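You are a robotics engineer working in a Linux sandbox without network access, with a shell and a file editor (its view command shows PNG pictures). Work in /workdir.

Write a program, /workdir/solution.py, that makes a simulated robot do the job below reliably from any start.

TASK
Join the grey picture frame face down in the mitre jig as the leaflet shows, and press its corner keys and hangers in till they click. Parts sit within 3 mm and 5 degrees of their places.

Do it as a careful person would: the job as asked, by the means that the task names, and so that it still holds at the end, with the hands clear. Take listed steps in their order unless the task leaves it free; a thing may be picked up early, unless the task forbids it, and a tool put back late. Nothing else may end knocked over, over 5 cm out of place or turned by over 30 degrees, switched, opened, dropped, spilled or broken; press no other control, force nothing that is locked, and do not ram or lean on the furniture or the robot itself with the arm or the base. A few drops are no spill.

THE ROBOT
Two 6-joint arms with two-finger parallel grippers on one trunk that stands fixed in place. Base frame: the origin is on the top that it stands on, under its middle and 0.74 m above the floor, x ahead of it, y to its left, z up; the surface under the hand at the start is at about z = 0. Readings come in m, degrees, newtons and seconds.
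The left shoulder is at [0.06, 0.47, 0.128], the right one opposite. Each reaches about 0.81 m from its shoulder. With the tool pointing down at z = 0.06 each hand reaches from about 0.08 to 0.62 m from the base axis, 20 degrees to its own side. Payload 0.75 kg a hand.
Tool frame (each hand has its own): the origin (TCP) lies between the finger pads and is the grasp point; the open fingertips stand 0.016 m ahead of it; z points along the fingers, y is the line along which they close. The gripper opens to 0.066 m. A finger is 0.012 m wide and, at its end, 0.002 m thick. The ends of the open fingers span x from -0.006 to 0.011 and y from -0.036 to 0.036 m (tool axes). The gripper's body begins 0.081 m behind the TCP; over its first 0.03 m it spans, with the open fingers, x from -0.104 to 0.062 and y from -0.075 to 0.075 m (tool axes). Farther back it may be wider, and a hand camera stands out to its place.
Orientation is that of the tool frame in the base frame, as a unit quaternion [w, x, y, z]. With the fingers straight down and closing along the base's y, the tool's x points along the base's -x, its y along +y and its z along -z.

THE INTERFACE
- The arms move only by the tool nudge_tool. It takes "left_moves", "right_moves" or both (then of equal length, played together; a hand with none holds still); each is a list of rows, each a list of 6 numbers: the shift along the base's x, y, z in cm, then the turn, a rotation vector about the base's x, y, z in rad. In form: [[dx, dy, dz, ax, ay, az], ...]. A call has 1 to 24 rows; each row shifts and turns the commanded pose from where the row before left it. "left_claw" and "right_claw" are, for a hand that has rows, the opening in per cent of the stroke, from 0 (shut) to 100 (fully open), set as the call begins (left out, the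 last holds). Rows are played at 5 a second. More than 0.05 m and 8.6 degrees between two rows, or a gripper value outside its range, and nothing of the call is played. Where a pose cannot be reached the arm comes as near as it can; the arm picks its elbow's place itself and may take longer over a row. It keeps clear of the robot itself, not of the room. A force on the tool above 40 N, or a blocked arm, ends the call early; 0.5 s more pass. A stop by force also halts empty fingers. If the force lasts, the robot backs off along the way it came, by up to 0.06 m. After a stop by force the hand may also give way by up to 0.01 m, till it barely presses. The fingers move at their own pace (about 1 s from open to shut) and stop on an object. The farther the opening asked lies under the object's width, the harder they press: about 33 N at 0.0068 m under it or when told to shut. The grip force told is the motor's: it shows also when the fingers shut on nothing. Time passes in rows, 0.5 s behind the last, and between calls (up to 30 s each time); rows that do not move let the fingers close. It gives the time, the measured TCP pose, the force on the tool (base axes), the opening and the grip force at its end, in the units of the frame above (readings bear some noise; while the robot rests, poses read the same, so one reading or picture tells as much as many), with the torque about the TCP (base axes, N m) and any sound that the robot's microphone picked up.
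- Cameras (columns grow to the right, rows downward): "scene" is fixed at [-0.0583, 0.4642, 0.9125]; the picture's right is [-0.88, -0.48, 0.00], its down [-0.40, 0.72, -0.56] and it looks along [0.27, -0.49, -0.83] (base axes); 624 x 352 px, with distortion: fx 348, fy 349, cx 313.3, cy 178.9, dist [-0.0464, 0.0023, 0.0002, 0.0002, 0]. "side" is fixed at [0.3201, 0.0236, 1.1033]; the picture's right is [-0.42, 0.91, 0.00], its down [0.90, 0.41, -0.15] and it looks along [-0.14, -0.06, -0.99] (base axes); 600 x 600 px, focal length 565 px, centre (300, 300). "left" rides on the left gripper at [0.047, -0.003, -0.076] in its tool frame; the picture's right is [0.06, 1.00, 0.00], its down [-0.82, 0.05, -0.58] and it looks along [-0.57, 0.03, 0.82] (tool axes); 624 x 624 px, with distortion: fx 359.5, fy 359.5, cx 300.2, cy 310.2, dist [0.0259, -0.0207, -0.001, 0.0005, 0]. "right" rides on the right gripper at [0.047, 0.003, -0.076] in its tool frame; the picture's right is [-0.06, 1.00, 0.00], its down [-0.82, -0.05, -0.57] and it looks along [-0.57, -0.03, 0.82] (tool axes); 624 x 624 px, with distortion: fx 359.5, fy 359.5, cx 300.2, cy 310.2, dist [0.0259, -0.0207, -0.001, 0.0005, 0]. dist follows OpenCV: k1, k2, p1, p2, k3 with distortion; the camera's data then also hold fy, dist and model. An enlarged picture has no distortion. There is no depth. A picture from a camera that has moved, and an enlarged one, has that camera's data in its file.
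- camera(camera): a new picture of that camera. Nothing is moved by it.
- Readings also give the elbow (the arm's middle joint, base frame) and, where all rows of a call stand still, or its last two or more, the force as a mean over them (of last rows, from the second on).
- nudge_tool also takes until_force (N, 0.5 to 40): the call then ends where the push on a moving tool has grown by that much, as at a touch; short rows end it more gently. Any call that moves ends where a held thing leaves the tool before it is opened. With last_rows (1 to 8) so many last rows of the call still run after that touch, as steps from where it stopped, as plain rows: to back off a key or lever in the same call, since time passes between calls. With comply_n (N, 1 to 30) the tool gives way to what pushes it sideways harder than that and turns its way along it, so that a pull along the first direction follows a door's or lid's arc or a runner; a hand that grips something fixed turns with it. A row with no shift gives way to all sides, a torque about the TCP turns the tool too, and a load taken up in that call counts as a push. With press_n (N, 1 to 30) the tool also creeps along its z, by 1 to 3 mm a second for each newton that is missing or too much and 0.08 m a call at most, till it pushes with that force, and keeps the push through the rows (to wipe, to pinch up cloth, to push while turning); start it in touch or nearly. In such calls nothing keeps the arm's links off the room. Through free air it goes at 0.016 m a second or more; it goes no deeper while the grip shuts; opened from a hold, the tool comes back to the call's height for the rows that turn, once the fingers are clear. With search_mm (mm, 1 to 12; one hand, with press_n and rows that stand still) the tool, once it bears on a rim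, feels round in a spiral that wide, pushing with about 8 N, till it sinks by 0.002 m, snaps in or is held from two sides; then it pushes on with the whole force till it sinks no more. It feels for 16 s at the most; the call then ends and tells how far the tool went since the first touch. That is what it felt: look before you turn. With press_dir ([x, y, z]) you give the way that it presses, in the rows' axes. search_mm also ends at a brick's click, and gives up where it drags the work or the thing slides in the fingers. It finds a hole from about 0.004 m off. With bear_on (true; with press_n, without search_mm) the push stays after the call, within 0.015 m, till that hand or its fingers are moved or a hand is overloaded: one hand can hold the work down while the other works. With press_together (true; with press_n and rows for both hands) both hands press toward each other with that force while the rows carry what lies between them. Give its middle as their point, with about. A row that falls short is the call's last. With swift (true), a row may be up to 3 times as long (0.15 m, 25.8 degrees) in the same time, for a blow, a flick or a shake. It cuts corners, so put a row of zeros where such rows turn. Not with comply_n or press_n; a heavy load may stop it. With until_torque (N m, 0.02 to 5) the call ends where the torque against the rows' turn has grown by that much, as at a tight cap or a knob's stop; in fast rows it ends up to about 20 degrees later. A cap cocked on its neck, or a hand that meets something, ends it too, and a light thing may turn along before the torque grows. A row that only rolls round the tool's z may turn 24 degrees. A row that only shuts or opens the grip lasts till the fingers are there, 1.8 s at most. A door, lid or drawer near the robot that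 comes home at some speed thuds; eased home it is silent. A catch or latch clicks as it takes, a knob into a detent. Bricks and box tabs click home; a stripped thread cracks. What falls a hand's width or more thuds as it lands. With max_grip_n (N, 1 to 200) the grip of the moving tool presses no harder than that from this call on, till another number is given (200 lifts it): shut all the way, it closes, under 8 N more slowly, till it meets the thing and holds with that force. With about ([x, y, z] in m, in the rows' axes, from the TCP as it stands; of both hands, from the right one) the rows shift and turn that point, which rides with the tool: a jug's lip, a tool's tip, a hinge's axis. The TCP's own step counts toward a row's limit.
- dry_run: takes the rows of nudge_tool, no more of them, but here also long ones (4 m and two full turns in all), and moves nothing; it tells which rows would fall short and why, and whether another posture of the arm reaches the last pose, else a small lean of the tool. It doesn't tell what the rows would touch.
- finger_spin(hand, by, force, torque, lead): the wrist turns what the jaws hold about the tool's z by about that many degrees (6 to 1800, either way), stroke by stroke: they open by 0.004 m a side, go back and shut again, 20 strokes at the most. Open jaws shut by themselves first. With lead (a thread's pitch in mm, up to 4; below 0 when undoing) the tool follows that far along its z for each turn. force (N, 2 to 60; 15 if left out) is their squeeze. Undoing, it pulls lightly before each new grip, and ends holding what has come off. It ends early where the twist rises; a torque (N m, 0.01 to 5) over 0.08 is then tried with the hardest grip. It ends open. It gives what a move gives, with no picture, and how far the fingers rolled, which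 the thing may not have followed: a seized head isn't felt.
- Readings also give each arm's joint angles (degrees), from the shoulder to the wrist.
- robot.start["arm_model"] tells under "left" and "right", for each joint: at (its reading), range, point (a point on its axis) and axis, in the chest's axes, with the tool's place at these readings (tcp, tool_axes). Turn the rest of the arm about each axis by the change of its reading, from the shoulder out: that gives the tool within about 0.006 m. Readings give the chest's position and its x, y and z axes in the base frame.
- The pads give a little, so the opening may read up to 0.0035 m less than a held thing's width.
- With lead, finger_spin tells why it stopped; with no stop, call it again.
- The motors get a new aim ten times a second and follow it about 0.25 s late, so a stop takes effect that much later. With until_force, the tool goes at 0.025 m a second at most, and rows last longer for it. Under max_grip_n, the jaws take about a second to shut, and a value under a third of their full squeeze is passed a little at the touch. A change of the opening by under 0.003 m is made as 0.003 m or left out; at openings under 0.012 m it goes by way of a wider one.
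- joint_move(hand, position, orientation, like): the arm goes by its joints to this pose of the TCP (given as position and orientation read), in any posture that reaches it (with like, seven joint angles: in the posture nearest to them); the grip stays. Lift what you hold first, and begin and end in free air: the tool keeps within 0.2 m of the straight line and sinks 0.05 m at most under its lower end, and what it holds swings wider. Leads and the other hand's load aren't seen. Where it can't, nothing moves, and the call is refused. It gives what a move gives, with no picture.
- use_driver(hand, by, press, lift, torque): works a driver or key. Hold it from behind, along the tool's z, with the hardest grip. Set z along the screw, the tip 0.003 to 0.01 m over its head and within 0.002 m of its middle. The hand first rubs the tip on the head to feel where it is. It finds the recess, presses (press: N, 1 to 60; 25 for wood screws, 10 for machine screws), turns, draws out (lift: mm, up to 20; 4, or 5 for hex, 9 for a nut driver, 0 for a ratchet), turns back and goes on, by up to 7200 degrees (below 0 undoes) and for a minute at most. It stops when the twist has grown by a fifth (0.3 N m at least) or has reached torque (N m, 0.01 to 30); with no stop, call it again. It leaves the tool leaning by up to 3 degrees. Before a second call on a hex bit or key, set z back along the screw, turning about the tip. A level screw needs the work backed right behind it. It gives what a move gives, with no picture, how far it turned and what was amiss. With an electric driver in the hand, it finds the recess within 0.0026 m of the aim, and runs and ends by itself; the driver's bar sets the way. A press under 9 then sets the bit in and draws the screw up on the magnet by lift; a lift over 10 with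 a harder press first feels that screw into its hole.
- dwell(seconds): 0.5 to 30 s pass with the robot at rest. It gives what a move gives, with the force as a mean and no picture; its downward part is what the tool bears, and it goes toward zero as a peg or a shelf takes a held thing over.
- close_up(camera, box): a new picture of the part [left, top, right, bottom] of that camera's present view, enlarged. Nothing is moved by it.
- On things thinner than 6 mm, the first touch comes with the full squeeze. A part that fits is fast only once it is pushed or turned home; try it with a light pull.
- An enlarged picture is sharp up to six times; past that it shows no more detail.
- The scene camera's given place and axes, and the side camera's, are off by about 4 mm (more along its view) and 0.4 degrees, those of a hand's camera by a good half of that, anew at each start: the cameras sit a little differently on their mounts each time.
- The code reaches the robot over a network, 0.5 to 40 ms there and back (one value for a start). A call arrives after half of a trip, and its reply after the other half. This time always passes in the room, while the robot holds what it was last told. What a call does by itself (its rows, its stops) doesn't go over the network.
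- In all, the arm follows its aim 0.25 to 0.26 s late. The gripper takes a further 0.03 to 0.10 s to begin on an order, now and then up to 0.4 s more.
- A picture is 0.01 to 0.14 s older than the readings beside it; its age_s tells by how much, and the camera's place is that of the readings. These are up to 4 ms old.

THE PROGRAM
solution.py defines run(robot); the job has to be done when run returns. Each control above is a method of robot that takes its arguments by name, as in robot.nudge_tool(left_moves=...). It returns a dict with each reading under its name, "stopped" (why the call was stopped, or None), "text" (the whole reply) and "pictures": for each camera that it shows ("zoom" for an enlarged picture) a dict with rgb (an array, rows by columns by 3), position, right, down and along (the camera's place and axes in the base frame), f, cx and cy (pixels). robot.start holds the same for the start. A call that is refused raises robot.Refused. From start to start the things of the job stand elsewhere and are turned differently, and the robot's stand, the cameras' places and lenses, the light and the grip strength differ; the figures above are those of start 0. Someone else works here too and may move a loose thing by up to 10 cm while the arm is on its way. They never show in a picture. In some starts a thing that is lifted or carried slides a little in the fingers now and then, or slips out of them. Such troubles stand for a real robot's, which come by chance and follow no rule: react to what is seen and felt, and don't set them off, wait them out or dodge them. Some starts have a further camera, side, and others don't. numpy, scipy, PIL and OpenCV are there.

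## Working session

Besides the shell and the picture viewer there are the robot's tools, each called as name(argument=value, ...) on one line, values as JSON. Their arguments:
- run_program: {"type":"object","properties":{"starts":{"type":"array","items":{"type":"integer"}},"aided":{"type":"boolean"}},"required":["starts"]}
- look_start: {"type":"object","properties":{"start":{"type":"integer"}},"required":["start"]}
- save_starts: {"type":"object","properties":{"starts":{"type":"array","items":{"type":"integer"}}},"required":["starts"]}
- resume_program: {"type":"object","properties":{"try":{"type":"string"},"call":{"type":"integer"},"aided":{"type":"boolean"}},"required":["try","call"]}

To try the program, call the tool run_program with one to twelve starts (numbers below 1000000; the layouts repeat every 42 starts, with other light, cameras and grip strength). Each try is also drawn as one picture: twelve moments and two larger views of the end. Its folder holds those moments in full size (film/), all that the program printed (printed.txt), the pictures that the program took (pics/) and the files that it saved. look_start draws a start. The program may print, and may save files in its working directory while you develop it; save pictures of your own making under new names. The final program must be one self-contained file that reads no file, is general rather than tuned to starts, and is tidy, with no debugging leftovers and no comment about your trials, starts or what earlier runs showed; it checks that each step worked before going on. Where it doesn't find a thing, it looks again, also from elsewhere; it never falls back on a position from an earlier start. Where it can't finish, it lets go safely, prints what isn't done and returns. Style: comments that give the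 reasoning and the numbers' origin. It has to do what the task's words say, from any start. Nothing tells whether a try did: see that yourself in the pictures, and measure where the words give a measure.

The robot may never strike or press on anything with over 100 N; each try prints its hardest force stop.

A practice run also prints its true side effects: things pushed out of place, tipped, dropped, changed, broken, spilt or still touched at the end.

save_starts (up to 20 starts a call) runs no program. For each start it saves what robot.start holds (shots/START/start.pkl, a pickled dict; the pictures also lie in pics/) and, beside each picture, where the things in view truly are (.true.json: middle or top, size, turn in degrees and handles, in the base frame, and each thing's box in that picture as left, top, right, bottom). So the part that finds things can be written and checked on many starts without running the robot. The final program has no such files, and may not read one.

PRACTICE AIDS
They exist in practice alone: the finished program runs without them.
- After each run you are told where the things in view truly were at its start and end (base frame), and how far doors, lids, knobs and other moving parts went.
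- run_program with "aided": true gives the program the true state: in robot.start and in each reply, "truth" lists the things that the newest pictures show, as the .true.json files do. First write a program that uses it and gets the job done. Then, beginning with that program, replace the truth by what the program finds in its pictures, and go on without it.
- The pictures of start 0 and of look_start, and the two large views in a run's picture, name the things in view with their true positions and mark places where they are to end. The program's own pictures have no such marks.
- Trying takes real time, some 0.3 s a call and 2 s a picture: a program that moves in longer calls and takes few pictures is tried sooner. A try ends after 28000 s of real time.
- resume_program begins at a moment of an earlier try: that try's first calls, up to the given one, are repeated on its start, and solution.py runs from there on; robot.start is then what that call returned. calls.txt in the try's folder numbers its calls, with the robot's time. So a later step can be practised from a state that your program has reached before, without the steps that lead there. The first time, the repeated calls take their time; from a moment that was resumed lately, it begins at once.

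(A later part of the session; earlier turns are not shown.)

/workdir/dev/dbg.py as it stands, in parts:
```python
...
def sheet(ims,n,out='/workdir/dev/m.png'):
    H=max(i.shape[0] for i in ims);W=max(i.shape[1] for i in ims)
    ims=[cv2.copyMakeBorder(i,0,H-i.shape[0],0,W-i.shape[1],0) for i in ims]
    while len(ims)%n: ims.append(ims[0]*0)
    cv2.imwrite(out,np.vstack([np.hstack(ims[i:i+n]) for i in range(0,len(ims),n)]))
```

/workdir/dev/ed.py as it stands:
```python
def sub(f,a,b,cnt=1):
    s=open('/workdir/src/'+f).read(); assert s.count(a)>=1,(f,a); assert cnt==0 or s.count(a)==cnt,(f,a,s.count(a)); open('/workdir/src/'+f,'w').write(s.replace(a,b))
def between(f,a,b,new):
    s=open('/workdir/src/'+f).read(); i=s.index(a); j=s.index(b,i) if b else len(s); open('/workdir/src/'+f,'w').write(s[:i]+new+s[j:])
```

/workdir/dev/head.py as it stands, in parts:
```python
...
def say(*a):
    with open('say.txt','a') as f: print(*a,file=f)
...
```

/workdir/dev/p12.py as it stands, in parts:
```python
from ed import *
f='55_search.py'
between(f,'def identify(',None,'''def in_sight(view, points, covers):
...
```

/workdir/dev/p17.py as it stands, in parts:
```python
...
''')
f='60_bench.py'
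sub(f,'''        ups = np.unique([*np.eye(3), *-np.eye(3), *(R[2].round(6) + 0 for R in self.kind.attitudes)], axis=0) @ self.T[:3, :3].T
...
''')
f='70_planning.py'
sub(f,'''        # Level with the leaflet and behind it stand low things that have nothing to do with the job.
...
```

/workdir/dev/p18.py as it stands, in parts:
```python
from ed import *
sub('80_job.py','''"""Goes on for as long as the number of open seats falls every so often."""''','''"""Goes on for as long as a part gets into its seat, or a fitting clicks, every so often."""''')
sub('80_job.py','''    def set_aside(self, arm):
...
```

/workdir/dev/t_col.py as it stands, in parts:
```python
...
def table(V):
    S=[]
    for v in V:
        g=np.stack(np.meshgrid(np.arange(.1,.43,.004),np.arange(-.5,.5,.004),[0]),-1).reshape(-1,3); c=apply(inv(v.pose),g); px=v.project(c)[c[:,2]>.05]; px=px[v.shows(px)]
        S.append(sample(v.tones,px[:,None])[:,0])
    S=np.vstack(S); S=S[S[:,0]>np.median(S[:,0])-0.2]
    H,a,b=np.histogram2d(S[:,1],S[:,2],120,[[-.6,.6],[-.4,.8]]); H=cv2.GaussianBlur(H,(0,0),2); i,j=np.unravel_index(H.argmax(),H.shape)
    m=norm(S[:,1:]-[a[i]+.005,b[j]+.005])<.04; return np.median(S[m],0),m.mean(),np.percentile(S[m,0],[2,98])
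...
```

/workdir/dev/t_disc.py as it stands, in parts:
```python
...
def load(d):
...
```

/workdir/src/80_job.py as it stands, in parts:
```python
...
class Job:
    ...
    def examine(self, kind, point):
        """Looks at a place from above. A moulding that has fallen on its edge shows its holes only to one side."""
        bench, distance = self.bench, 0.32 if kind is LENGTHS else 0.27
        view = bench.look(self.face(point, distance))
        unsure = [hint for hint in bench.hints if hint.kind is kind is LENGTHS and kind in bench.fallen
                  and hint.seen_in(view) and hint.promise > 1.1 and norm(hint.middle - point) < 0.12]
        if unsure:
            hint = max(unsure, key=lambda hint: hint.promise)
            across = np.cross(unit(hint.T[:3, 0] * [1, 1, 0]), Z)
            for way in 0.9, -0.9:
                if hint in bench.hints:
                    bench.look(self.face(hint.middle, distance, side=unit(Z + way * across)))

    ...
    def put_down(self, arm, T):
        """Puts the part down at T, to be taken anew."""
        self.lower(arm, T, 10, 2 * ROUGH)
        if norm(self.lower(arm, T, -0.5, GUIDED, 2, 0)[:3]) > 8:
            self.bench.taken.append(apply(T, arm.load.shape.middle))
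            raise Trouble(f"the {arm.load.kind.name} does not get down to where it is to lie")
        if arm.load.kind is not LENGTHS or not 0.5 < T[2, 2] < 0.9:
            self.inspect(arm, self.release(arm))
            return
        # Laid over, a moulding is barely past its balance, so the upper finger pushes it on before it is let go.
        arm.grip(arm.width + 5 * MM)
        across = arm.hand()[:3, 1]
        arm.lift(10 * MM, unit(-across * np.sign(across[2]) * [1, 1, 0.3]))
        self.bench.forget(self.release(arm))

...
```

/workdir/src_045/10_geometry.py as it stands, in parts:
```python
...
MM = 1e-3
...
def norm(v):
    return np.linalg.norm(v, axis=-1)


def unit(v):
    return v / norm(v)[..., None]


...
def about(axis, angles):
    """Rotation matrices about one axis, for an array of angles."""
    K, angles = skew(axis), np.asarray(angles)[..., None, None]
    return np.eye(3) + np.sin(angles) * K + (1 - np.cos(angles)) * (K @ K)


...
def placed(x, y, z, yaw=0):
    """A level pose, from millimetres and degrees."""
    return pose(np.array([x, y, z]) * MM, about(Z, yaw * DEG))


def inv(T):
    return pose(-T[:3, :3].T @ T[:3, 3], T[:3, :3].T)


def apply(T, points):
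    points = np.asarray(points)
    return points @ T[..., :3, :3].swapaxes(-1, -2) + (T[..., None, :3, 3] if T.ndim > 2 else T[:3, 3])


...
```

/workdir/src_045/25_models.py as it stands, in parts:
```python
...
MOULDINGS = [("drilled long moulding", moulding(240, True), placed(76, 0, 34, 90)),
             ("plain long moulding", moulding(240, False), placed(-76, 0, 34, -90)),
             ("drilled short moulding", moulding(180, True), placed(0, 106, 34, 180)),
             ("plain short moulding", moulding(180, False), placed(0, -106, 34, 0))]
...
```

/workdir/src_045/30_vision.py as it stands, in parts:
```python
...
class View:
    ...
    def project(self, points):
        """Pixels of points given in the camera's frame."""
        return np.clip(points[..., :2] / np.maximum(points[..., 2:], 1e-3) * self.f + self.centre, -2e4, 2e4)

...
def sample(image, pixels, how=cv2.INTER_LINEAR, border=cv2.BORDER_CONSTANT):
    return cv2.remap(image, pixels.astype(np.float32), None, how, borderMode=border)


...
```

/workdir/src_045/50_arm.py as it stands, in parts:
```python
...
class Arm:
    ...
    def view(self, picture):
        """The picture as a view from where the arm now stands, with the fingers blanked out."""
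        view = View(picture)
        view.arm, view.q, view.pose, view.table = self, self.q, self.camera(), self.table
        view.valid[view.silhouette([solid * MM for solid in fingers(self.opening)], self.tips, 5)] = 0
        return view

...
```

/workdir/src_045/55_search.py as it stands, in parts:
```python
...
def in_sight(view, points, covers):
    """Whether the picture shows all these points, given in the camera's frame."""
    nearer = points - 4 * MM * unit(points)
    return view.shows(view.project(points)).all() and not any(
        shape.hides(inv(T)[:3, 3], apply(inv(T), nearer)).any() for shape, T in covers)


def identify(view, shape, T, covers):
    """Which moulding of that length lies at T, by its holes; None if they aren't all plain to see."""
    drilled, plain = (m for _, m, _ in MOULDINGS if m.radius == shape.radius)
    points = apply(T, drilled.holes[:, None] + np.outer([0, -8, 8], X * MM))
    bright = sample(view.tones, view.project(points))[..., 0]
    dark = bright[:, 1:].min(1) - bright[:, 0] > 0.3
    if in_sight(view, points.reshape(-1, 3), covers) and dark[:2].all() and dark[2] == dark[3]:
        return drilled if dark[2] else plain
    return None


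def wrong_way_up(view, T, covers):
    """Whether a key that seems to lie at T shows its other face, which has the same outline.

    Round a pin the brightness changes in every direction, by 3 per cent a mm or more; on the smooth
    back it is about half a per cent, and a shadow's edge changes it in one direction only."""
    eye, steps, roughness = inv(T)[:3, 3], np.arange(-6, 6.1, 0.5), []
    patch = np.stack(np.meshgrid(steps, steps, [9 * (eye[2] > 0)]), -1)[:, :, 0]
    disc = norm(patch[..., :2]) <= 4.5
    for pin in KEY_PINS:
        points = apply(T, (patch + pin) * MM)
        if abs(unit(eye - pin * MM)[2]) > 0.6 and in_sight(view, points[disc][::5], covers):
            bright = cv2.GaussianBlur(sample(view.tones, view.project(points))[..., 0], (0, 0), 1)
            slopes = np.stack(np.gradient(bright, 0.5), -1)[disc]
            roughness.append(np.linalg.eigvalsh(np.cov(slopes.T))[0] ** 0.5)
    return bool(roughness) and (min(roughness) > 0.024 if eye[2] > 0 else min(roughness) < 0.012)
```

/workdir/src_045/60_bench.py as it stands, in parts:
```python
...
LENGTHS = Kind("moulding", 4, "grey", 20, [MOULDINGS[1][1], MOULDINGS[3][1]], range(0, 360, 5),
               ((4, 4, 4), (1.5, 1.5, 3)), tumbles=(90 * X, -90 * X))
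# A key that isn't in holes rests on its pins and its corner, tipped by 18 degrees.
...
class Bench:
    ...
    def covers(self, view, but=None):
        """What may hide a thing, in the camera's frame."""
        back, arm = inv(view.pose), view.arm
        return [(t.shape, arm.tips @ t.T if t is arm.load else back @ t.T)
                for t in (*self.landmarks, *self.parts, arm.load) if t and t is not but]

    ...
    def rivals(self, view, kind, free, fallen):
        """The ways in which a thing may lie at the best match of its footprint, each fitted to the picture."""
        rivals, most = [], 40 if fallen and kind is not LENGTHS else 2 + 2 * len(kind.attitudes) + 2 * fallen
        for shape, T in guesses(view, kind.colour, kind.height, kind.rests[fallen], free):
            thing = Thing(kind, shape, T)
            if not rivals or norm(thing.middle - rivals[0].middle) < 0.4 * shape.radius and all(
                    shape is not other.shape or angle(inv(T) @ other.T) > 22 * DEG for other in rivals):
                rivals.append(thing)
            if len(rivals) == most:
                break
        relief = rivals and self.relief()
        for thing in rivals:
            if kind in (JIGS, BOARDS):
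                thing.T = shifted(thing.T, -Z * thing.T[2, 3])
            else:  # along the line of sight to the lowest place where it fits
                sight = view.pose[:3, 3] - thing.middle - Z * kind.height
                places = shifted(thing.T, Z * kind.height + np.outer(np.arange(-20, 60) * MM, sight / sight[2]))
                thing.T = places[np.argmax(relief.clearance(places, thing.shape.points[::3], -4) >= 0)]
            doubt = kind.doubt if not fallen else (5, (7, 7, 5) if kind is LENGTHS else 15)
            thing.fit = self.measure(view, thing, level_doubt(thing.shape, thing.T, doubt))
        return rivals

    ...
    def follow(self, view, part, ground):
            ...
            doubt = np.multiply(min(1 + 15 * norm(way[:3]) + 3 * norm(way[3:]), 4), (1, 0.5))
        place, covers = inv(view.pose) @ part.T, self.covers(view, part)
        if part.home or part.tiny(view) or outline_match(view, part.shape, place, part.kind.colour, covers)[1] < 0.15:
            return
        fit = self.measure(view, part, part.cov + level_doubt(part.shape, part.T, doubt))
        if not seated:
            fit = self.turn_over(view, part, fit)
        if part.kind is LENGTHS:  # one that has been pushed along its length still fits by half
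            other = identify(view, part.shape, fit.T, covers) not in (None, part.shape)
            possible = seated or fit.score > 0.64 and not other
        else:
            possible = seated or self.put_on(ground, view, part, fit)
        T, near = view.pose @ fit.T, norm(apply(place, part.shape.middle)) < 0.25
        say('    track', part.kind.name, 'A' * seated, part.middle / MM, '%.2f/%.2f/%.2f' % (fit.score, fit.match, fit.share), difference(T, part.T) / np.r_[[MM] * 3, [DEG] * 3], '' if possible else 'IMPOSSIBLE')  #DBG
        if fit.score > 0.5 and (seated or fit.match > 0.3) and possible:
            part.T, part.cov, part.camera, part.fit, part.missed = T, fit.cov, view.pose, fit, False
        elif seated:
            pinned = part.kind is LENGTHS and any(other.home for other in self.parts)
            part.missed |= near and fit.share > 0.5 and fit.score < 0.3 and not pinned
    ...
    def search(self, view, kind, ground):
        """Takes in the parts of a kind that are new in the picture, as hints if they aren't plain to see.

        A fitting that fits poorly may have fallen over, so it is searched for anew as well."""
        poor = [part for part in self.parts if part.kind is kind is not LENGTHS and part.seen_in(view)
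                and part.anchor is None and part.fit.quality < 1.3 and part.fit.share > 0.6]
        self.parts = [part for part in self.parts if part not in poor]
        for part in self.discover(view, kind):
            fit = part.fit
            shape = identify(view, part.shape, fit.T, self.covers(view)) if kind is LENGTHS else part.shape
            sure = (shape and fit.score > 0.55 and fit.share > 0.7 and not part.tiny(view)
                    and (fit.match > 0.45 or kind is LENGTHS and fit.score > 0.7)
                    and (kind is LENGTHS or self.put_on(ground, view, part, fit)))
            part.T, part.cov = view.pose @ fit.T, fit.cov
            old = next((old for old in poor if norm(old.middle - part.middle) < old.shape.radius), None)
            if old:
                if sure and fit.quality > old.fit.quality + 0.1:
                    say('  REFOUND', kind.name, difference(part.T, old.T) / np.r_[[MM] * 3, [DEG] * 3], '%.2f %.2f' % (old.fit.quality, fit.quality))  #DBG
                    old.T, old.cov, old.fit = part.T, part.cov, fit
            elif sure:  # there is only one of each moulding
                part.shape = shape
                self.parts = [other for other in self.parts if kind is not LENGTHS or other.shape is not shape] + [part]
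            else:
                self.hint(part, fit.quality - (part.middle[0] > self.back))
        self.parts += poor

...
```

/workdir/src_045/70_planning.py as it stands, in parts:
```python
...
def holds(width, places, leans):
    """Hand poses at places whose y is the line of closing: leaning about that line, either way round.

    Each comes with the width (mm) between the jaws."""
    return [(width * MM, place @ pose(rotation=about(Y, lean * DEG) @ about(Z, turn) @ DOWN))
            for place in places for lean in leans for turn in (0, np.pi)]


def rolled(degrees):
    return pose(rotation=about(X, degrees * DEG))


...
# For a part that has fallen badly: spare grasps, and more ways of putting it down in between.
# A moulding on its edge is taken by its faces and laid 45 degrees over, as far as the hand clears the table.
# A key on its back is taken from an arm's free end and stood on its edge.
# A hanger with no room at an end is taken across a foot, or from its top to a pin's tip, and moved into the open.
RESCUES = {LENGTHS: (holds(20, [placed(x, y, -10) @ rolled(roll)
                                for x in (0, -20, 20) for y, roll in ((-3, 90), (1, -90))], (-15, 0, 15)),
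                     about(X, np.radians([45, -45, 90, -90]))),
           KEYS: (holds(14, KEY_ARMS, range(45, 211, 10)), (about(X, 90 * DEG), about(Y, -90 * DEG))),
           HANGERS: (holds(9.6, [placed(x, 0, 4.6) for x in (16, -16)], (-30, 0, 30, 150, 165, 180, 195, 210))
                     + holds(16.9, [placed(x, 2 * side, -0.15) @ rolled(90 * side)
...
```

View /workdir/dev/m.png

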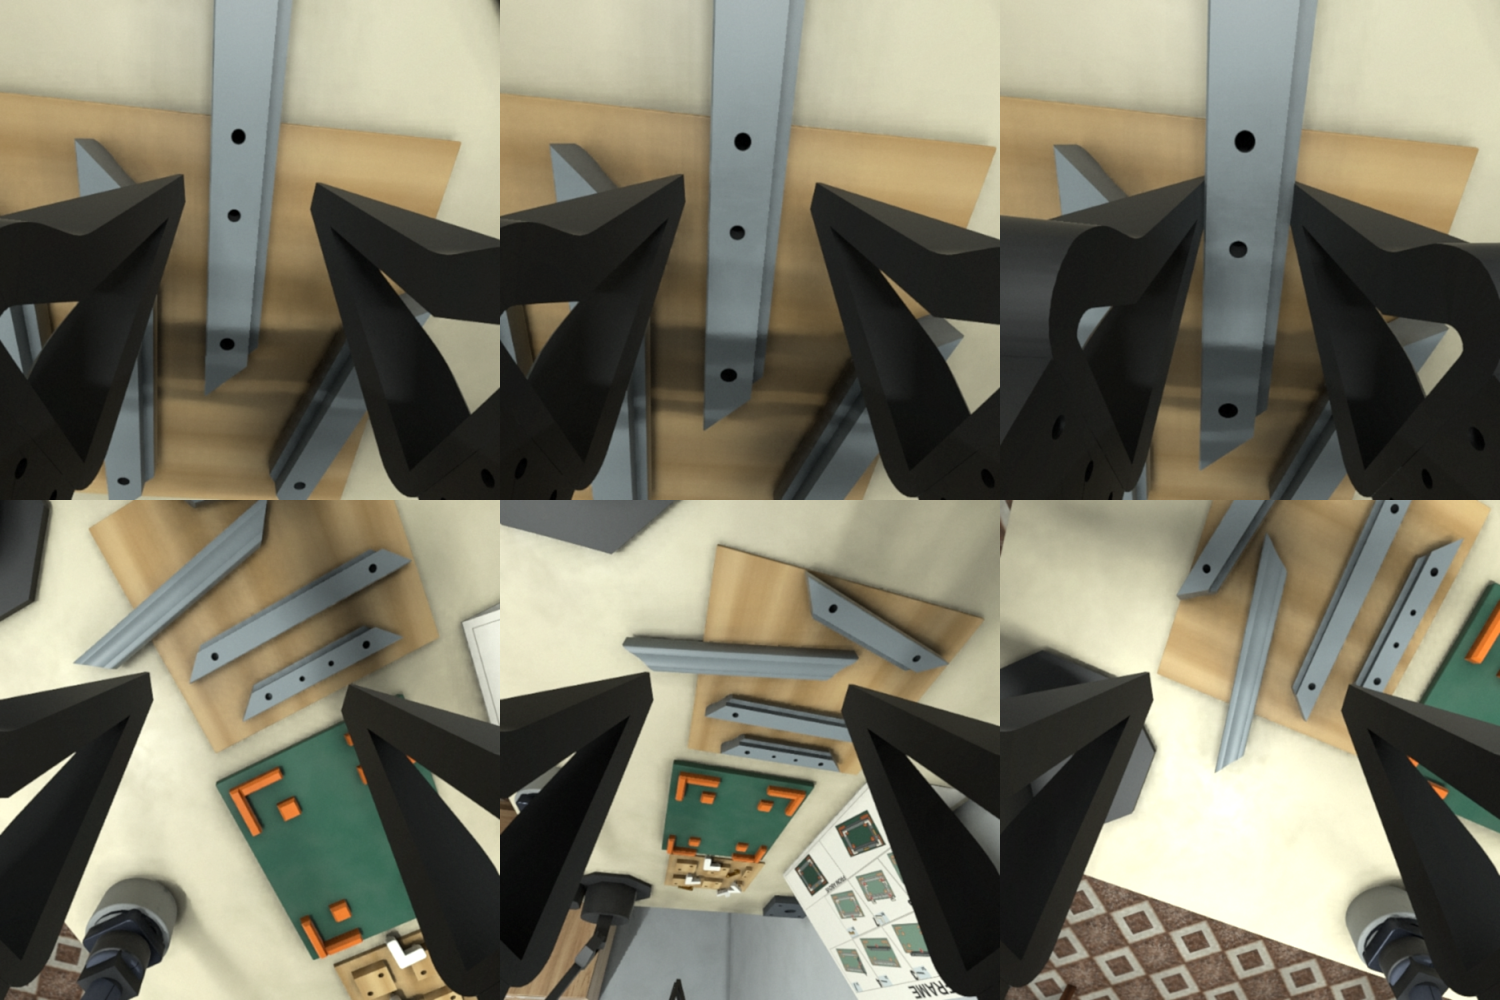

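```bash
cd /workdir; cat src/30_vision.py; cat dev/e_resume.py dev/e_grem.py; grep -n "def \|^class" src/10_geometry.py
```

```text
# ----------------------------------------------------------------------------- pictures

# Brightness, red over green and green over blue. Taken of logarithms, a shadow only shifts the
# first, and a colour cast only shifts the other two.
TONES = np.float32([[1 / 3, 1 / 3, 1 / 3], [1, -1, 0], [0, 1, -1]])

# The least and the greatest tones of each colour, less those of the table top in the same camera.
COLOURS = {"orange": ((-1.6, 0.38, -9), (9, 9, 9)),
           "wood": ((-1.3, 0.035, 0.02), (9, 0.3, 9)),
           "grey": ((-1.5, -0.135, -0.22), (9, -0.06, -0.11)),
           "white": ((-0.9, -0.06, -0.15), (9, 0.02, -0.055)),
           "brass": ((-2.2, 0.01, 0.45), (9, 0.44, 9))}


class View:
    """A picture, freed of lens distortion."""

    def __init__(self, picture):
        rgb = picture["rgb"]
        self.f = picture["f"]
        self.centre = np.array([picture["cx"], picture["cy"]]) - 0.5
        self.valid = np.ones(rgb.shape[:2], np.uint8)
        if "dist" in picture:
            given, wanted = (np.array([[self.f, 0, self.centre[0]], [0, fy, self.centre[1]], [0, 0, 1]])
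                             for fy in (picture["fy"], self.f))
            maps = cv2.initUndistortRectifyMap(given, np.asarray(picture["dist"]), None, wanted,
                                               rgb.shape[1::-1], cv2.CV_32FC1)
            rgb = cv2.remap(rgb, *maps, cv2.INTER_CUBIC, borderMode=cv2.BORDER_REPLICATE)
            self.valid = cv2.remap(self.valid, *maps, cv2.INTER_NEAREST)
        self.rgb = rgb
        axes = np.array([picture["right"], picture["down"], picture["along"]]).T
        self.pose = pose(picture["position"], Rotation.from_matrix(axes).as_matrix())
        self.soft = cv2.GaussianBlur(rgb.astype(np.float32), (0, 0), 0.7) + 8
        self.tones = cv2.transform(np.log(self.soft), TONES)
        self.arm = self.q = None  # the arm that took it, and its joint readings then
        self.table, self.masks = None, {}  # the table top's tones, and the colours' masks so far

    def mask(self, colour):
        """From 0 to 1, how surely each pixel has the colour."""
        if colour not in self.masks:
            tones = cv2.GaussianBlur(self.tones, (0, 0), 0.8) - self.table
            least, most = np.float32(COLOURS[colour])
            inside = (np.minimum(tones - least, most - tones) / np.float32([0.3, 0.03, 0.04])).min(2)
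            self.masks[colour] = cv2.GaussianBlur(np.clip(inside + 0.5, 0, 1), (0, 0), 0.8)
        return self.masks[colour]

    def project(self, points):
        """Pixels of points given in the camera's frame."""
        return np.clip(points[..., :2] / np.maximum(points[..., 2:], 1e-3) * self.f + self.centre, -2e4, 2e4)

    def rays(self, pixels):
        flat = (np.asarray(pixels, float) - self.centre) / self.f
        return np.concatenate([flat, np.ones_like(flat[..., :1])], -1)

    def shows(self, pixels):
        return sample(self.valid, np.r_[pixels, [(0, 0)]][:, None], cv2.INTER_NEAREST)[:-1, 0] > 0

    def silhouette(self, solids, T, grow=0):
        """The pixels covered by convex solids that stand at T in the camera's frame."""
        image = np.zeros_like(self.valid)
        for corners in solids:
            points = apply(T, corners)
            points = points[points[:, 2] > 0.005]
            if len(points) > 2:
                outline = cv2.convexHull((self.project(points) * 8).round().astype(np.int32))
                cv2.fillConvexPoly(image, outline, 1, shift=3)
        return cv2.dilate(image, np.ones((2 * grow + 1,) * 2)) > 0


def sample(image, pixels, how=cv2.INTER_LINEAR, border=cv2.BORDER_CONSTANT):
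    return cv2.remap(image, pixels.astype(np.float32), None, how, borderMode=border)


def visible_edges(view, shape, T, covers=(), outline=False):
    """The edge points of shape, at T in the camera's frame, that the picture should show.

    Gives their numbers, their pixels, and the edges' normals in the picture, pointing outward."""
    index, across = shape.edges(inv(T)[:3, 3], outline)
    points = apply(T, shape.points[index])
    seen = (points[:, 2] > 0.02) & view.shows(view.project(points))
    # Drawn 4 mm nearer, the points aren't hidden by what they rest on if the pose is a little off.
    for other, place in covers:
        back = inv(place)
        seen[seen] = ~other.hides(back[:3, 3], apply(back, (points - 4 * MM * unit(points))[seen]))
    index, across = index[seen], across[seen]
    pixels, ahead, outside = (view.project(apply(T, shape.points[index] + 1e-5 * step))
                              for step in (0, shape.tangents[index], across))
    normals = unit((ahead - pixels)[:, ::-1] * [1, -1] + 1e-12)
    normals *= np.where((normals * (outside - pixels)).sum(1) < 0, -1, 1)[:, None]
    return index, pixels, normals


def edge_candidates(view, pixels, normals, rim, reach, mask):
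    """Offsets and weights of the picture's edges along each normal.

    On a hole's rim only steps into the dark count; elsewhere, with a mask, only steps out of it."""
    steps = np.arange(-reach - 1, reach + 2, dtype=float)
    line = pixels[:, None] + steps[:, None] * normals[:, None]
    sideways = (normals[:, ::-1] * [1, -1])[:, None]

    def along(image):
        return sum(sample(image, line + s * sideways, border=cv2.BORDER_REPLICATE) for s in (-1.5, 0, 1.5)) / 3
    profile = along(view.soft)
    change = (np.gradient(profile, axis=1) / profile) @ TONES.T
    # Hue counts double: shadows have none. 0.012 a pixel is about three times the grain.
    strength = np.sqrt(change ** 2 @ np.float32([1, 4, 4])) / 0.012
    strength[rim] = np.maximum(-change[rim, :, 0], 0) / 0.03
    # An edge lies where the plain values change fastest, not their logarithms.
    steep = strength * profile.mean(2)
    if mask is not None:
        steep[~rim] = strength[~rim] = np.maximum(-np.gradient(along(mask), axis=1), 0)[~rim] / 0.02
    before, here, after, strength = steep[:, :-2], steep[:, 1:-1], steep[:, 2:], strength[:, 1:-1]
    peak = (here > before) & (here >= after) & (strength > 1)
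    peak &= sample(view.valid, line[:, 1:-1], cv2.INTER_NEAREST) > 0
    offsets = steps[1:-1] + 0.5 * (after - before) / np.maximum(2 * here - before - after, 1e-6) * peak
    weights = peak * strength ** 2 / (strength ** 2 + 9)
    best = np.argsort(-weights, axis=1)[:, :6]
    return np.take_along_axis(offsets, best, 1), np.take_along_axis(weights, best, 1)


class Fit:
    """A shape's pose in the camera's frame, its covariance, and how well it agrees with the picture.

    A true fit scores 0.65 to 0.95, and one that has only some of its edges right about 0.5 or less."""

    def __init__(self, T, cov, score=0.0, count=0):
        self.T, self.cov = T, cov
        self.score, self.count = score, count  # the share of the edge points that lie on an edge; their number
        self.match = self.share = 0.0  # how well the colour ends at the outline; the share of that in sight
        self.attempt = 0  # from which of several beginnings it came

    @property
    def quality(self):
        return self.score + self.match

    @property
    def worth(self):
        """Of two good fits, this is greater for the one that explains more."""
        return (self.quality - 0.6) * self.count ** 0.25


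def edge_motion(view, T, points, normals):
    """How many pixels each edge point moves along its normal for a small change of the pose T."""
    inside = apply(T, points)
    pull = np.c_[normals, -(normals * inside[:, :2]).sum(1) / inside[:, 2]] * view.f / inside[:, 2:]
    pull = pull @ T[:3, :3]
    return np.c_[pull, np.cross(points, pull)]


def fit_edges(view, shape, prior, cov, covers=(), mask=None, widest=99):
    """Moves shape from its prior pose onto the picture's edges.

    Each point looks for its edge in a band as wide as the prior is unsure of it, and the bands
    narrow down to a pixel. While they are wide, only the holes and the colour mask's outline are used."""
    T, stiffness = prior, np.linalg.inv(cov)
    index, _, normals = visible_edges(view, shape, T, covers)
    if len(index) < 8:
        return Fit(T, cov)
    J = edge_motion(view, T, shape.points[index], normals)
    unsure = np.sqrt(((J @ cov) * J).sum(1).mean())
    widest = np.clip(unsure, 2, widest)
    for band in np.geomspace(widest, 0.5, 2 + int(1.5 * np.log2(widest))):
        coarse = mask is not None and band > 2
        index, pixels, normals = visible_edges(view, shape, T, covers, coarse)
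        if len(index) < 8:
            return Fit(T, cov)
        J = edge_motion(view, T, shape.points[index], normals)
        width = np.hypot(0.9, band * np.sqrt(((J @ cov) * J).sum(1)) / unsure)
        offsets, weights = edge_candidates(view, pixels, normals, shape.rim[index],
                                           int(min(2.5 * width.max() + 2, 90)), mask if coarse else None)
        # Neighbouring points err alike, so all of them count as some sixty independent ones.
        share = 1 / apply(T, shape.points[index])[:, 2]
        share /= share.sum()
        trust = share * min(len(index), 60) / (0.25 + 0.1 * width ** 2)
        away, change = difference(T, prior), np.zeros(6)
        for _ in range(8):
            match = weights * np.exp(-0.5 * ((offsets - (J @ change)[:, None]) / width[:, None]) ** 2)
            total = match.sum(1) + 1e-9
            goal = (match * offsets).sum(1) / total
            weighted = J.T * (trust * total / (total + 0.15))
            info = weighted @ J
            change = np.linalg.solve(info + stiffness, weighted @ goal - stiffness @ away)
        T = T @ motion(change)
    return Fit(T, np.linalg.inv(info + stiffness), share @ match.max(1), len(index))


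def best_fit(view, shape, covers, tries):
    """Fits from several beginnings (handicap, prior, covariance, mask, widest band), the likeliest first.

    Highlights and dark faces can mislead a free fit, so it has to win by its handicap."""
    fits = []
    for handicap, prior, cov, mask, widest in tries:
        if fits and max(fit.score for _, fit in fits) > 0.85 - handicap:
            break
        fit = fit_edges(view, shape, prior, cov, covers, mask, widest)
        fit.attempt = len(fits)
        fits.append((fit.score - handicap, fit))
    say('     tries', ' '.join('%.2f' % fit.score for _, fit in fits))  #DBG
    return max(fits, key=lambda pair: pair[0])[1]
# practice only: a resumed run is told what is already seated
_run=run; _survey=Job.survey
def _s(self):
    _survey(self); b=self.bench; J=b.jig.T
    seen=[t for r in REC.all for t in r]; jig=[t for t in seen if t['name']=='mitre jig'][0]; TJ=placed(jig['centre'][0]*1000,jig['centre'][1]*1000,0,jig['yaw']+90)
    for seat in itertools.chain(*self.steps):
        m=apply(TJ@seat.places[0],seat.shape.middle)
        if any(norm(m-t['centre'])<3*MM for t in seen):
            p=Thing(seat.kind,seat.shape,J@seat.places[0],np.zeros((6,6))); p.anchor=seat.places[0]; p.home=seat.kind is not LENGTHS; seat.part=p
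            b.parts=[q for q in b.parts if q.kind is not p.kind or norm(q.middle-p.middle)>.02]+[p]
    b.fallen|={KEYS,HANGERS}; say('seated',[s.name for s in itertools.chain(*self.steps) if s.part])
Job.survey=_s
_w=Recorder.w
def _ww(s,name,kw,r):
    s.__dict__.setdefault('all',[]).append(r.get('truth') or []); _w(s,name,kw,r)
Recorder.w=_ww
def run(robot):
    try: _run(Recorder(robot))
    except Exception: say(_tb.format_exc()); print(_tb.format_exc()[-600:])
# practice only: lets go of parts in mid-travel to exercise the recovery
import zlib as _zlib
_run=run; _drive=Arm.drive; _travel=Arm.travel
G=dict(on=False,left={},rng=None)
def _t(self,goal,relief,opening=None):
    G['on']=self.load is not None
    try: _travel(self,goal,relief,opening)
    finally: G['on']=False
def _d(self,path,opening=None,learn=0.5):
    if G['on'] and learn==0.8 and len(path)>4 and not self.load.rescued and G['left'].get(self.load.kind,0)>0 and G['rng'].random()<0.7:
        G['left'][self.load.kind]-=1; k=G['rng'].integers(1,len(path))
        _drive(self,path[:k],None,learn)
        rest=path[k:k+3]; _drive(self,rest,self.opening+6*MM,learn); self.grip(0)
        m=self.hand()[:3,3]; c=[t for t in REC.truth if t['name'].endswith(self.load.kind.name)]
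        say('GREMLIN',self.load.kind.name,'#%d'%REC.n,m/MM,'opening %.1f'%(self.opening/MM),[(t['centre'],t['tilt']) for t in sorted(c,key=lambda t:norm(m-t['centre']))[:1]])
        raise Trouble('let go on purpose')
    return _drive(self,path,opening,learn)
Arm.travel=_t; Arm.drive=_d
def run(robot):
    G['rng']=np.random.default_rng(_zlib.crc32(robot.start['pictures']['left']['rgb'].tobytes()))
    G['left']={LENGTHS:NL,KEYS:NK,HANGERS:NH}
    try: _run(Recorder(robot))
    except Exception: say(_tb.format_exc()); print(_tb.format_exc()[-600:])
NL,NK,NH=2,2,2
24:class Trouble(Exception):
31:def norm(v):
35:def unit(v):
39:def rot(vector):
43:def about(axis, angles):
49:def rotvec(matrix):
53:def angle(matrix):
57:def pose(position=(0, 0, 0), rotation=np.eye(3)):
63:def placed(x, y, z, yaw=0):
68:def inv(T):
72:def apply(T, points):
77:def shifted(T, shift):
81:def motion(change):
85:def difference(T, reference):
91:def skew(v):
95:def adjoint(T):
101:def spread(shift, turn, frame=np.eye(4)):
```

```bash
cd /workdir/dev; python - <<'EOF'
import cv2,glob,json,numpy as np
from dbg import sheet
d='/workdir/runs/049_start120/pics/'
out=[]
for f in sorted(glob.glob(d+'*_left.png')):
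    if int(f.split('/')[-1][:3])<41: continue
    j=json.load(open(f[:-4]+'.json'))
    p=np.array([0.232,0.304,0.016])-j['position']; R=np.array([j['right'],j['down'],j['along']]); c=R@p
    u=300+359*c[:2]/c[2]
    if c[2]>0 and 100<u[0]<520 and 60<u[1]<400: out.append((np.linalg.norm(p),f,u))
out.sort(key=lambda o:o[0]); ims=[]
for dist,f,u in out[:8]:
    im=cv2.imread(f); k=1.25; M=np.array([[k,0,190-k*u[0]],[0,k,190-k*u[1]]])
    im=cv2.warpAffine(cv2.convertScaleAbs(im,alpha=1.3),M,(380,380),flags=cv2.INTER_CUBIC); cv2.putText(im,f[-12:-9],(2,14),0,0.5,(0,255,255),1); ims.append(im)
sheet(ims,4)
EOF
```

```text
(no output)
```

View /workdir/dev/m.png

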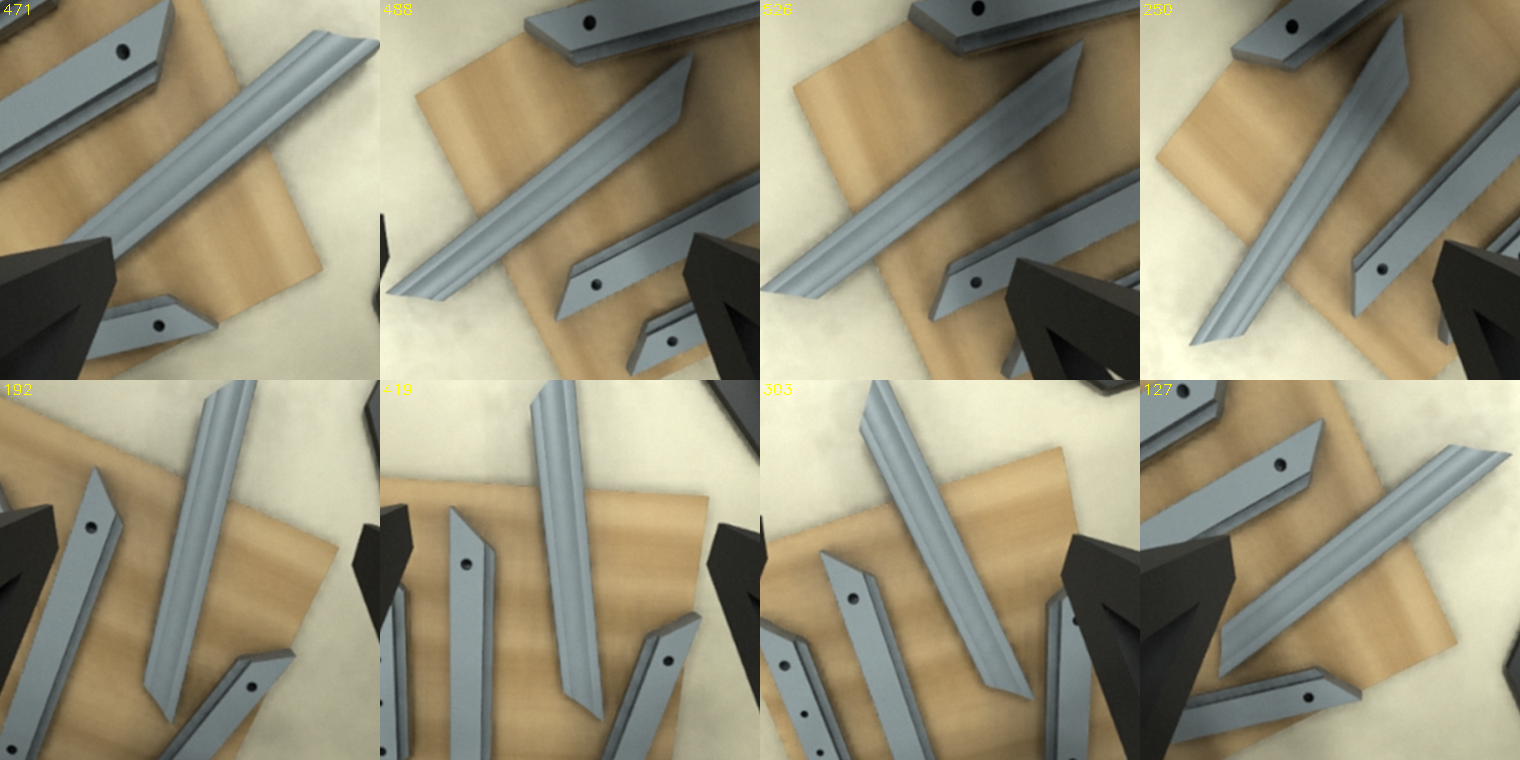

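```bash
cd /workdir/dev; cat > p19.py <<'EOF'
from ed import *
between('55_search.py','def identify(','def wrong_way_up(','''def identify(view, shape, T, covers):
    """The mouldings of that length that may lie at T: one if its holes are all plain to see, both if it
    plainly shows its face, which has no holes, and otherwise none."""
    drilled, plain = (m for _, m, _ in MOULDINGS if m.radius == shape.radius)
    face = unit(inv(T)[:3, 3] - shape.middle)[2] < -0.45
    points = apply(T, drilled.holes[:, None] + (np.outer([0, -8, 8], X) - 20 * Z * face) * MM)
    bright = sample(view.tones, view.project(points))[..., 0]
    dark = bright[:, 1:].min(1) - bright[:, 0] > 0.3
    if not in_sight(view, points.reshape(-1, 3), covers):
        return []
    if face:
        return [] if dark.any() else [drilled, plain]
    return [drilled if dark[2] else plain] if dark[:2].all() and dark[2] == dark[3] else []


''')
sub('60_bench.py','tumbles=(90 * X, -90 * X))','tumbles=(180 * X, 90 * X, -90 * X))')
sub('60_bench.py','2 + 2 * len(kind.attitudes) + 2 * fallen','2 + 2 * len(kind.attitudes) + 4 * fallen')
sub('60_bench.py','''            other = identify(view, part.shape, fit.T, covers) not in (None, part.shape)
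            possible = seated or fit.score > 0.64 and not other
''','''            shapes = identify(view, part.shape, fit.T, covers)
            possible = seated or fit.score > 0.64 and (part.shape in shapes or not shapes)
''')
sub('60_bench.py','''            shape = identify(view, part.shape, fit.T, self.covers(view)) if kind is LENGTHS else part.shape
            sure = (shape and fit.score''','''            shapes = identify(view, part.shape, fit.T, self.covers(view)) if kind is LENGTHS else [part.shape]
            if len(shapes) > 1:  # a moulding that hides its holes is taken for the one that is missing
                say('    faceup', '%.2f/%.2f/%.2f' % (fit.score, fit.match, fit.share), part.middle / MM, part.T[2, :3], part.shape.radius)  #DBG
                shapes = [shape for shape in shapes if fit.score > 0.65 and fit.share > 0.85
                          and all(shape is not other.shape for other in self.parts)]
            sure = (shapes and fit.score''')
sub('60_bench.py','''                part.shape = shape
                self.parts = [other for other in self.parts if kind is not LENGTHS or other.shape is not shape] + [part]
''','''                part.shape = shapes[0]
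                self.parts = [p for p in self.parts if kind is not LENGTHS or p.shape is not part.shape] + [part]
''')
sub('70_planning.py','''# A moulding on its edge is taken by its faces and laid 45 degrees over, as far as the hand clears the table.
''','''# A moulding is righted by quarter turns, each begun as far as the hand clears the table: one that lies face up
# is taken by its edges and laid 50 degrees over, one on its edge by its faces and laid 45 degrees over.
''')
sub('70_planning.py','''                                for x in (0, -20, 20) for y, roll in ((-3, 90), (1, -90))], (-15, 0, 15)),
                     about(X, np.radians([45, -45, 90, -90]))),
''','''                                for x in (0, -20, 20) for y, roll in ((-3, 90), (1, -90))], (-15, 0, 15))
                     + holds(28, [placed(x, 0, -11) @ rolled(180) for x in (0, -20, 20)], (-15, 0, 15)),
                     about(X, np.radians([45, -45, 90, -90, 130, 180]))),
''')
sub('80_job.py','not 0.5 < T[2, 2] < 0.9:','not 0.5 < abs(T[2, 2]) < 0.9:')
sub('80_job.py','''Looks at a place from above. A moulding that has fallen on its edge shows its holes only to one side.''','''Looks at a place from above. Which way round a moulding lies on its edge shows only from the side.''')
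EOF
python p19.py; cd ..; python build.py e_job; ls runs/038*/log.pkl
```

```text
2168 lines
runs/038_start44/log.pkl
runs/038_start46/log.pkl
runs/038_start47/log.pkl
runs/038_start49/log.pkl
runs/038_start51/log.pkl
runs/038_start52/log.pkl
```

resume_program(try="049_start120", call=33, aided=true)

```text
start 120: the program ran to its end; ended at 1477 s after 662 calls; force stops 0; side effects: none; picture: runs/050_start120/film.png
truly, at the start (base frame, m): plain long moulding middle [0.325, 0.244, 0.016], turned 1.0 degrees; plain short moulding middle [0.35, 0.364, 0.016], turned 167.0 degrees; drilled long moulding middle [0.213, 0.295, 0.016], turned 3.0 degrees; drilled short moulding middle [0.326, 0.184, 0.016], turned 1.0 degrees; corner key middle [0.362, -0.41, 0.012], turned -169.0 degrees; corner key middle [0.265, -0.309, 0.015], turned -1.0 degrees; corner key middle [0.296, -0.212, 0.012], turned 4.0 degrees; corner key middle [0.376, -0.347, 0.015], turned 134.0 degrees; bridge hanger middle [0.255, -0.393, 0.011], turned -19.0 degrees; bridge hanger middle [0.355, -0.27, 0.011], turned 56.0 degrees; mitre jig middle [0.29, -0.03, 0.014], turned -90.0 degrees; fittings board middle [0.31, -0.31, 0.009], turned -90.0 degrees; joining leaflet middle [0.585, -0.055, 0.133], turned -90.0 degrees; moulding board middle [0.324, 0.274, 0.003], turned -89.0 degrees; lantern plinth middle [0.597, -0.491, 0.012], turned -88.0 degrees
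truly, at the end (base frame, m): plain long moulding middle [0.215, -0.029, 0.024], turned -90.0 degrees; plain short moulding middle [0.29, -0.136, 0.024], turned 0.0 degrees; drilled long moulding middle [0.366, -0.03, 0.024], turned 90.0 degrees; drilled short moulding middle [0.291, 0.077, 0.024], turned 180.0 degrees; corner key middle [0.224, -0.126, 0.035], turned -1.0 degrees; corner key middle [0.357, -0.127, 0.034], turned 90.0 degrees; corner key middle [0.224, 0.068, 0.034], turned -91.0 degrees; corner key middle [0.357, 0.067, 0.035], turned 179.0 degrees; bridge hanger middle [0.291, 0.08, 0.035], turned 180.0 degrees; bridge hanger middle [0.369, -0.03, 0.035], turned 88.0 degrees; fittings board middle [0.31, -0.312, 0.009], turned -90.0 degrees; moulding board middle [0.324, 0.274, 0.003], turned -89.0 degrees; lantern plinth middle [0.597, -0.491, 0.012], turned -88.0 degrees
Setback: the left arm can't reach that pose
Setback: the left arm can't reach that pose
Setback: the left arm can't reach that pose
Setback: the right arm was stopped in row 7 (right hand): the held thing left the tool; the commanded pose is now the measured one
Setback: no moulding that is needed can be found
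Setback: the near left corner key is not in its holes
Setback: the near left corner key does not find its holes
The frame is joined; all keys and hangers are in.
```

```bash
cd /workdir; cp dev/final_045.py solution.py; d=$(ls -d runs/050*); echo $d; grep -E "faceup|stage|hunt|pick|gripped|  to |TROUBLE|released|FORGET|laid" $d/say.txt | head -70 | cut -c1-170
```

```text
runs/050_start120
== stage #18 t=113 wall 53 277MB ['drilled long moulding']
  hunt moulding [235.7 314.5  10.3] 4
  hunt moulding [239.8 305.3  14.9] 3
  hunt moulding [200.0 450.0   0.0] 0
  hunt moulding [380.0 450.0   0.0] 0
  hunt moulding [380.0 300.0   0.0] 0
  hunt moulding [380.0  -0.0   0.0] 0
  hunt moulding [200.0 300.0   0.0] 0
    faceup 0.88/0.78/0.97 [238.9 306.9  14.4] [ 0.0 -0.0 -1.0] 0.1212270596855339
  pick moulding [238.9 306.9  14.4] cost 23.1 0 103 0
  pick moulding [232.5 305.4  11.7] cost 22.1 0 103 0
  gripped 27.3
  to rest [ 139.3 -166.9   10.7] [97.5 97.5 45.5] hand z [ 0.7 -0.3 -0.6] x -0.2
TROUBLE the left arm can't reach that pose
== stage #45 t=218 wall 144 277MB ['drilled long moulding']
  to rest [142.4 153.2  10.7] [97.5 97.5 45.5] hand z [ 0.7 -0.3 -0.6] x -0.2
TROUBLE the left arm can't reach that pose
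== stage #46 t=220 wall 148 277MB ['drilled long moulding']
  to rest [132.7 -46.8   0.0] [127.3 127.3   0.0] hand z [ 0.0 -0.3 -1.0] x -0.3
  released False [131.8 -43.9   7.5]
== stage #57 t=234 wall 165 277MB ['drilled long moulding']
  pick moulding [131.8 -43.9   7.5] cost 26.4 0 96 0
  pick moulding [132.2 -36.9   6.3] cost 25.2 0 96 0
  gripped 27.3
  to rest [143.2 233.2  10.7] [97.5 97.5 45.5] hand z [ 0.7 -0.3 -0.6] x 0.2
TROUBLE the left arm can't reach that pose
== stage #76 t=273 wall 200 277MB ['drilled long moulding']
  to rest [132.8  -7.3   0.0] [ 127.3 -127.3   -0.0] hand z [-0.0  0.3 -1.0] x 0.3
  released False [135.1  -6.7   6.9]
== stage #86 t=289 wall 217 277MB ['drilled long moulding']
  pick moulding [135.1  -6.7   6.9] cost 18.9 1 89 0
  pick moulding [134.6  -1.2   6.6] cost 17.9 1 89 0
  gripped 27.3
  to rest [300.5  -9.0  24.7] [97.5 97.5 45.5] hand z [ 0.8  0.0 -0.6] x 0.0
  FORGET corner key [ 263.7 -306.5    9.6] 0.48/0.07/0.51 True
== stage #109 t=329 wall 251 277MB ['drilled long moulding']
  hunt moulding [284.3  -9.4  26.6] 1
    faceup 0.89/0.96/0.94 [294.9  -3.9  20.0] [-0.0 -0.0 -1.0] 0.1212270596855339
  pick moulding [294.9  -3.9  20.0] cost 19.5 1 88 0
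  pick moulding [294.8  -1.5  20.6] cost 18.5 1 88 0
  gripped 27.3
  to rest [ 137.8 -207.9   10.7] [97.5 97.5 45.5] hand z [ 0.8 -0.0 -0.6] x 0.0
== stage #131 t=366 wall 288 277MB ['drilled long moulding']
  hunt moulding [ 122.7 -210.5   13.4] 1
    faceup 0.87/0.46/0.92 [ 141.3 -215.8   -2.1] [-0.0 -0.0 -1.0] 0.1212270596855339
  pick moulding [ 141.3 -215.8   -2.1] cost 23.5 1 92 0
  pick moulding [ 135.5 -208.6    7.4] cost 22.3 1 92 0
  gripped 27.3
  to rest [141.5 151.6  10.7] [97.5 97.5 45.5] hand z [ 0.7  0.3 -0.6] x -0.2
TROUBLE the right arm was stopped in row 7 (right hand): the held thing left the tool; the commanded pose is now the measured one
== stage #151 t=426 wall 354 277MB ['drilled long moulding']
  hunt moulding [175.3 -23.3  29.2] 1
  hunt moulding [200.0 150.0   0.0] 0
  hunt moulding [ 200.0 -450.0    0.0] 0
  hunt moulding [ 617.0 -436.3   -0.6] 1
  hunt moulding [380.0 150.0   0.0] 0
  hunt moulding [200.0 450.0   0.0] 0
  hunt moulding [360.0 359.9   7.1] 1
  hunt moulding [380.0 450.0   0.0] 0
  hunt moulding [380.0 300.0   0.0] 0
  hunt moulding [200.0 300.0   0.0] 0
  hunt moulding [122.7 -90.8   6.8] 1
  FORGET corner key [ 279.2 -216.5   19.9] 0.41/0.27/0.55 True
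  hunt moulding [380.0  -0.0   0.0] 0
  hunt moulding [314.6 233.1  23.1] 1
  hunt moulding [200.0  -0.0   0.0] 0
  hunt moulding [ 125.2 -115.4   12.1] 1
  hunt moulding [ 380.0 -300.0    0.0] 0
  hunt moulding [ 380.0 -150.0    0.0] 0
  hunt moulding [ 380.0 -450.0    0.0] 0
```

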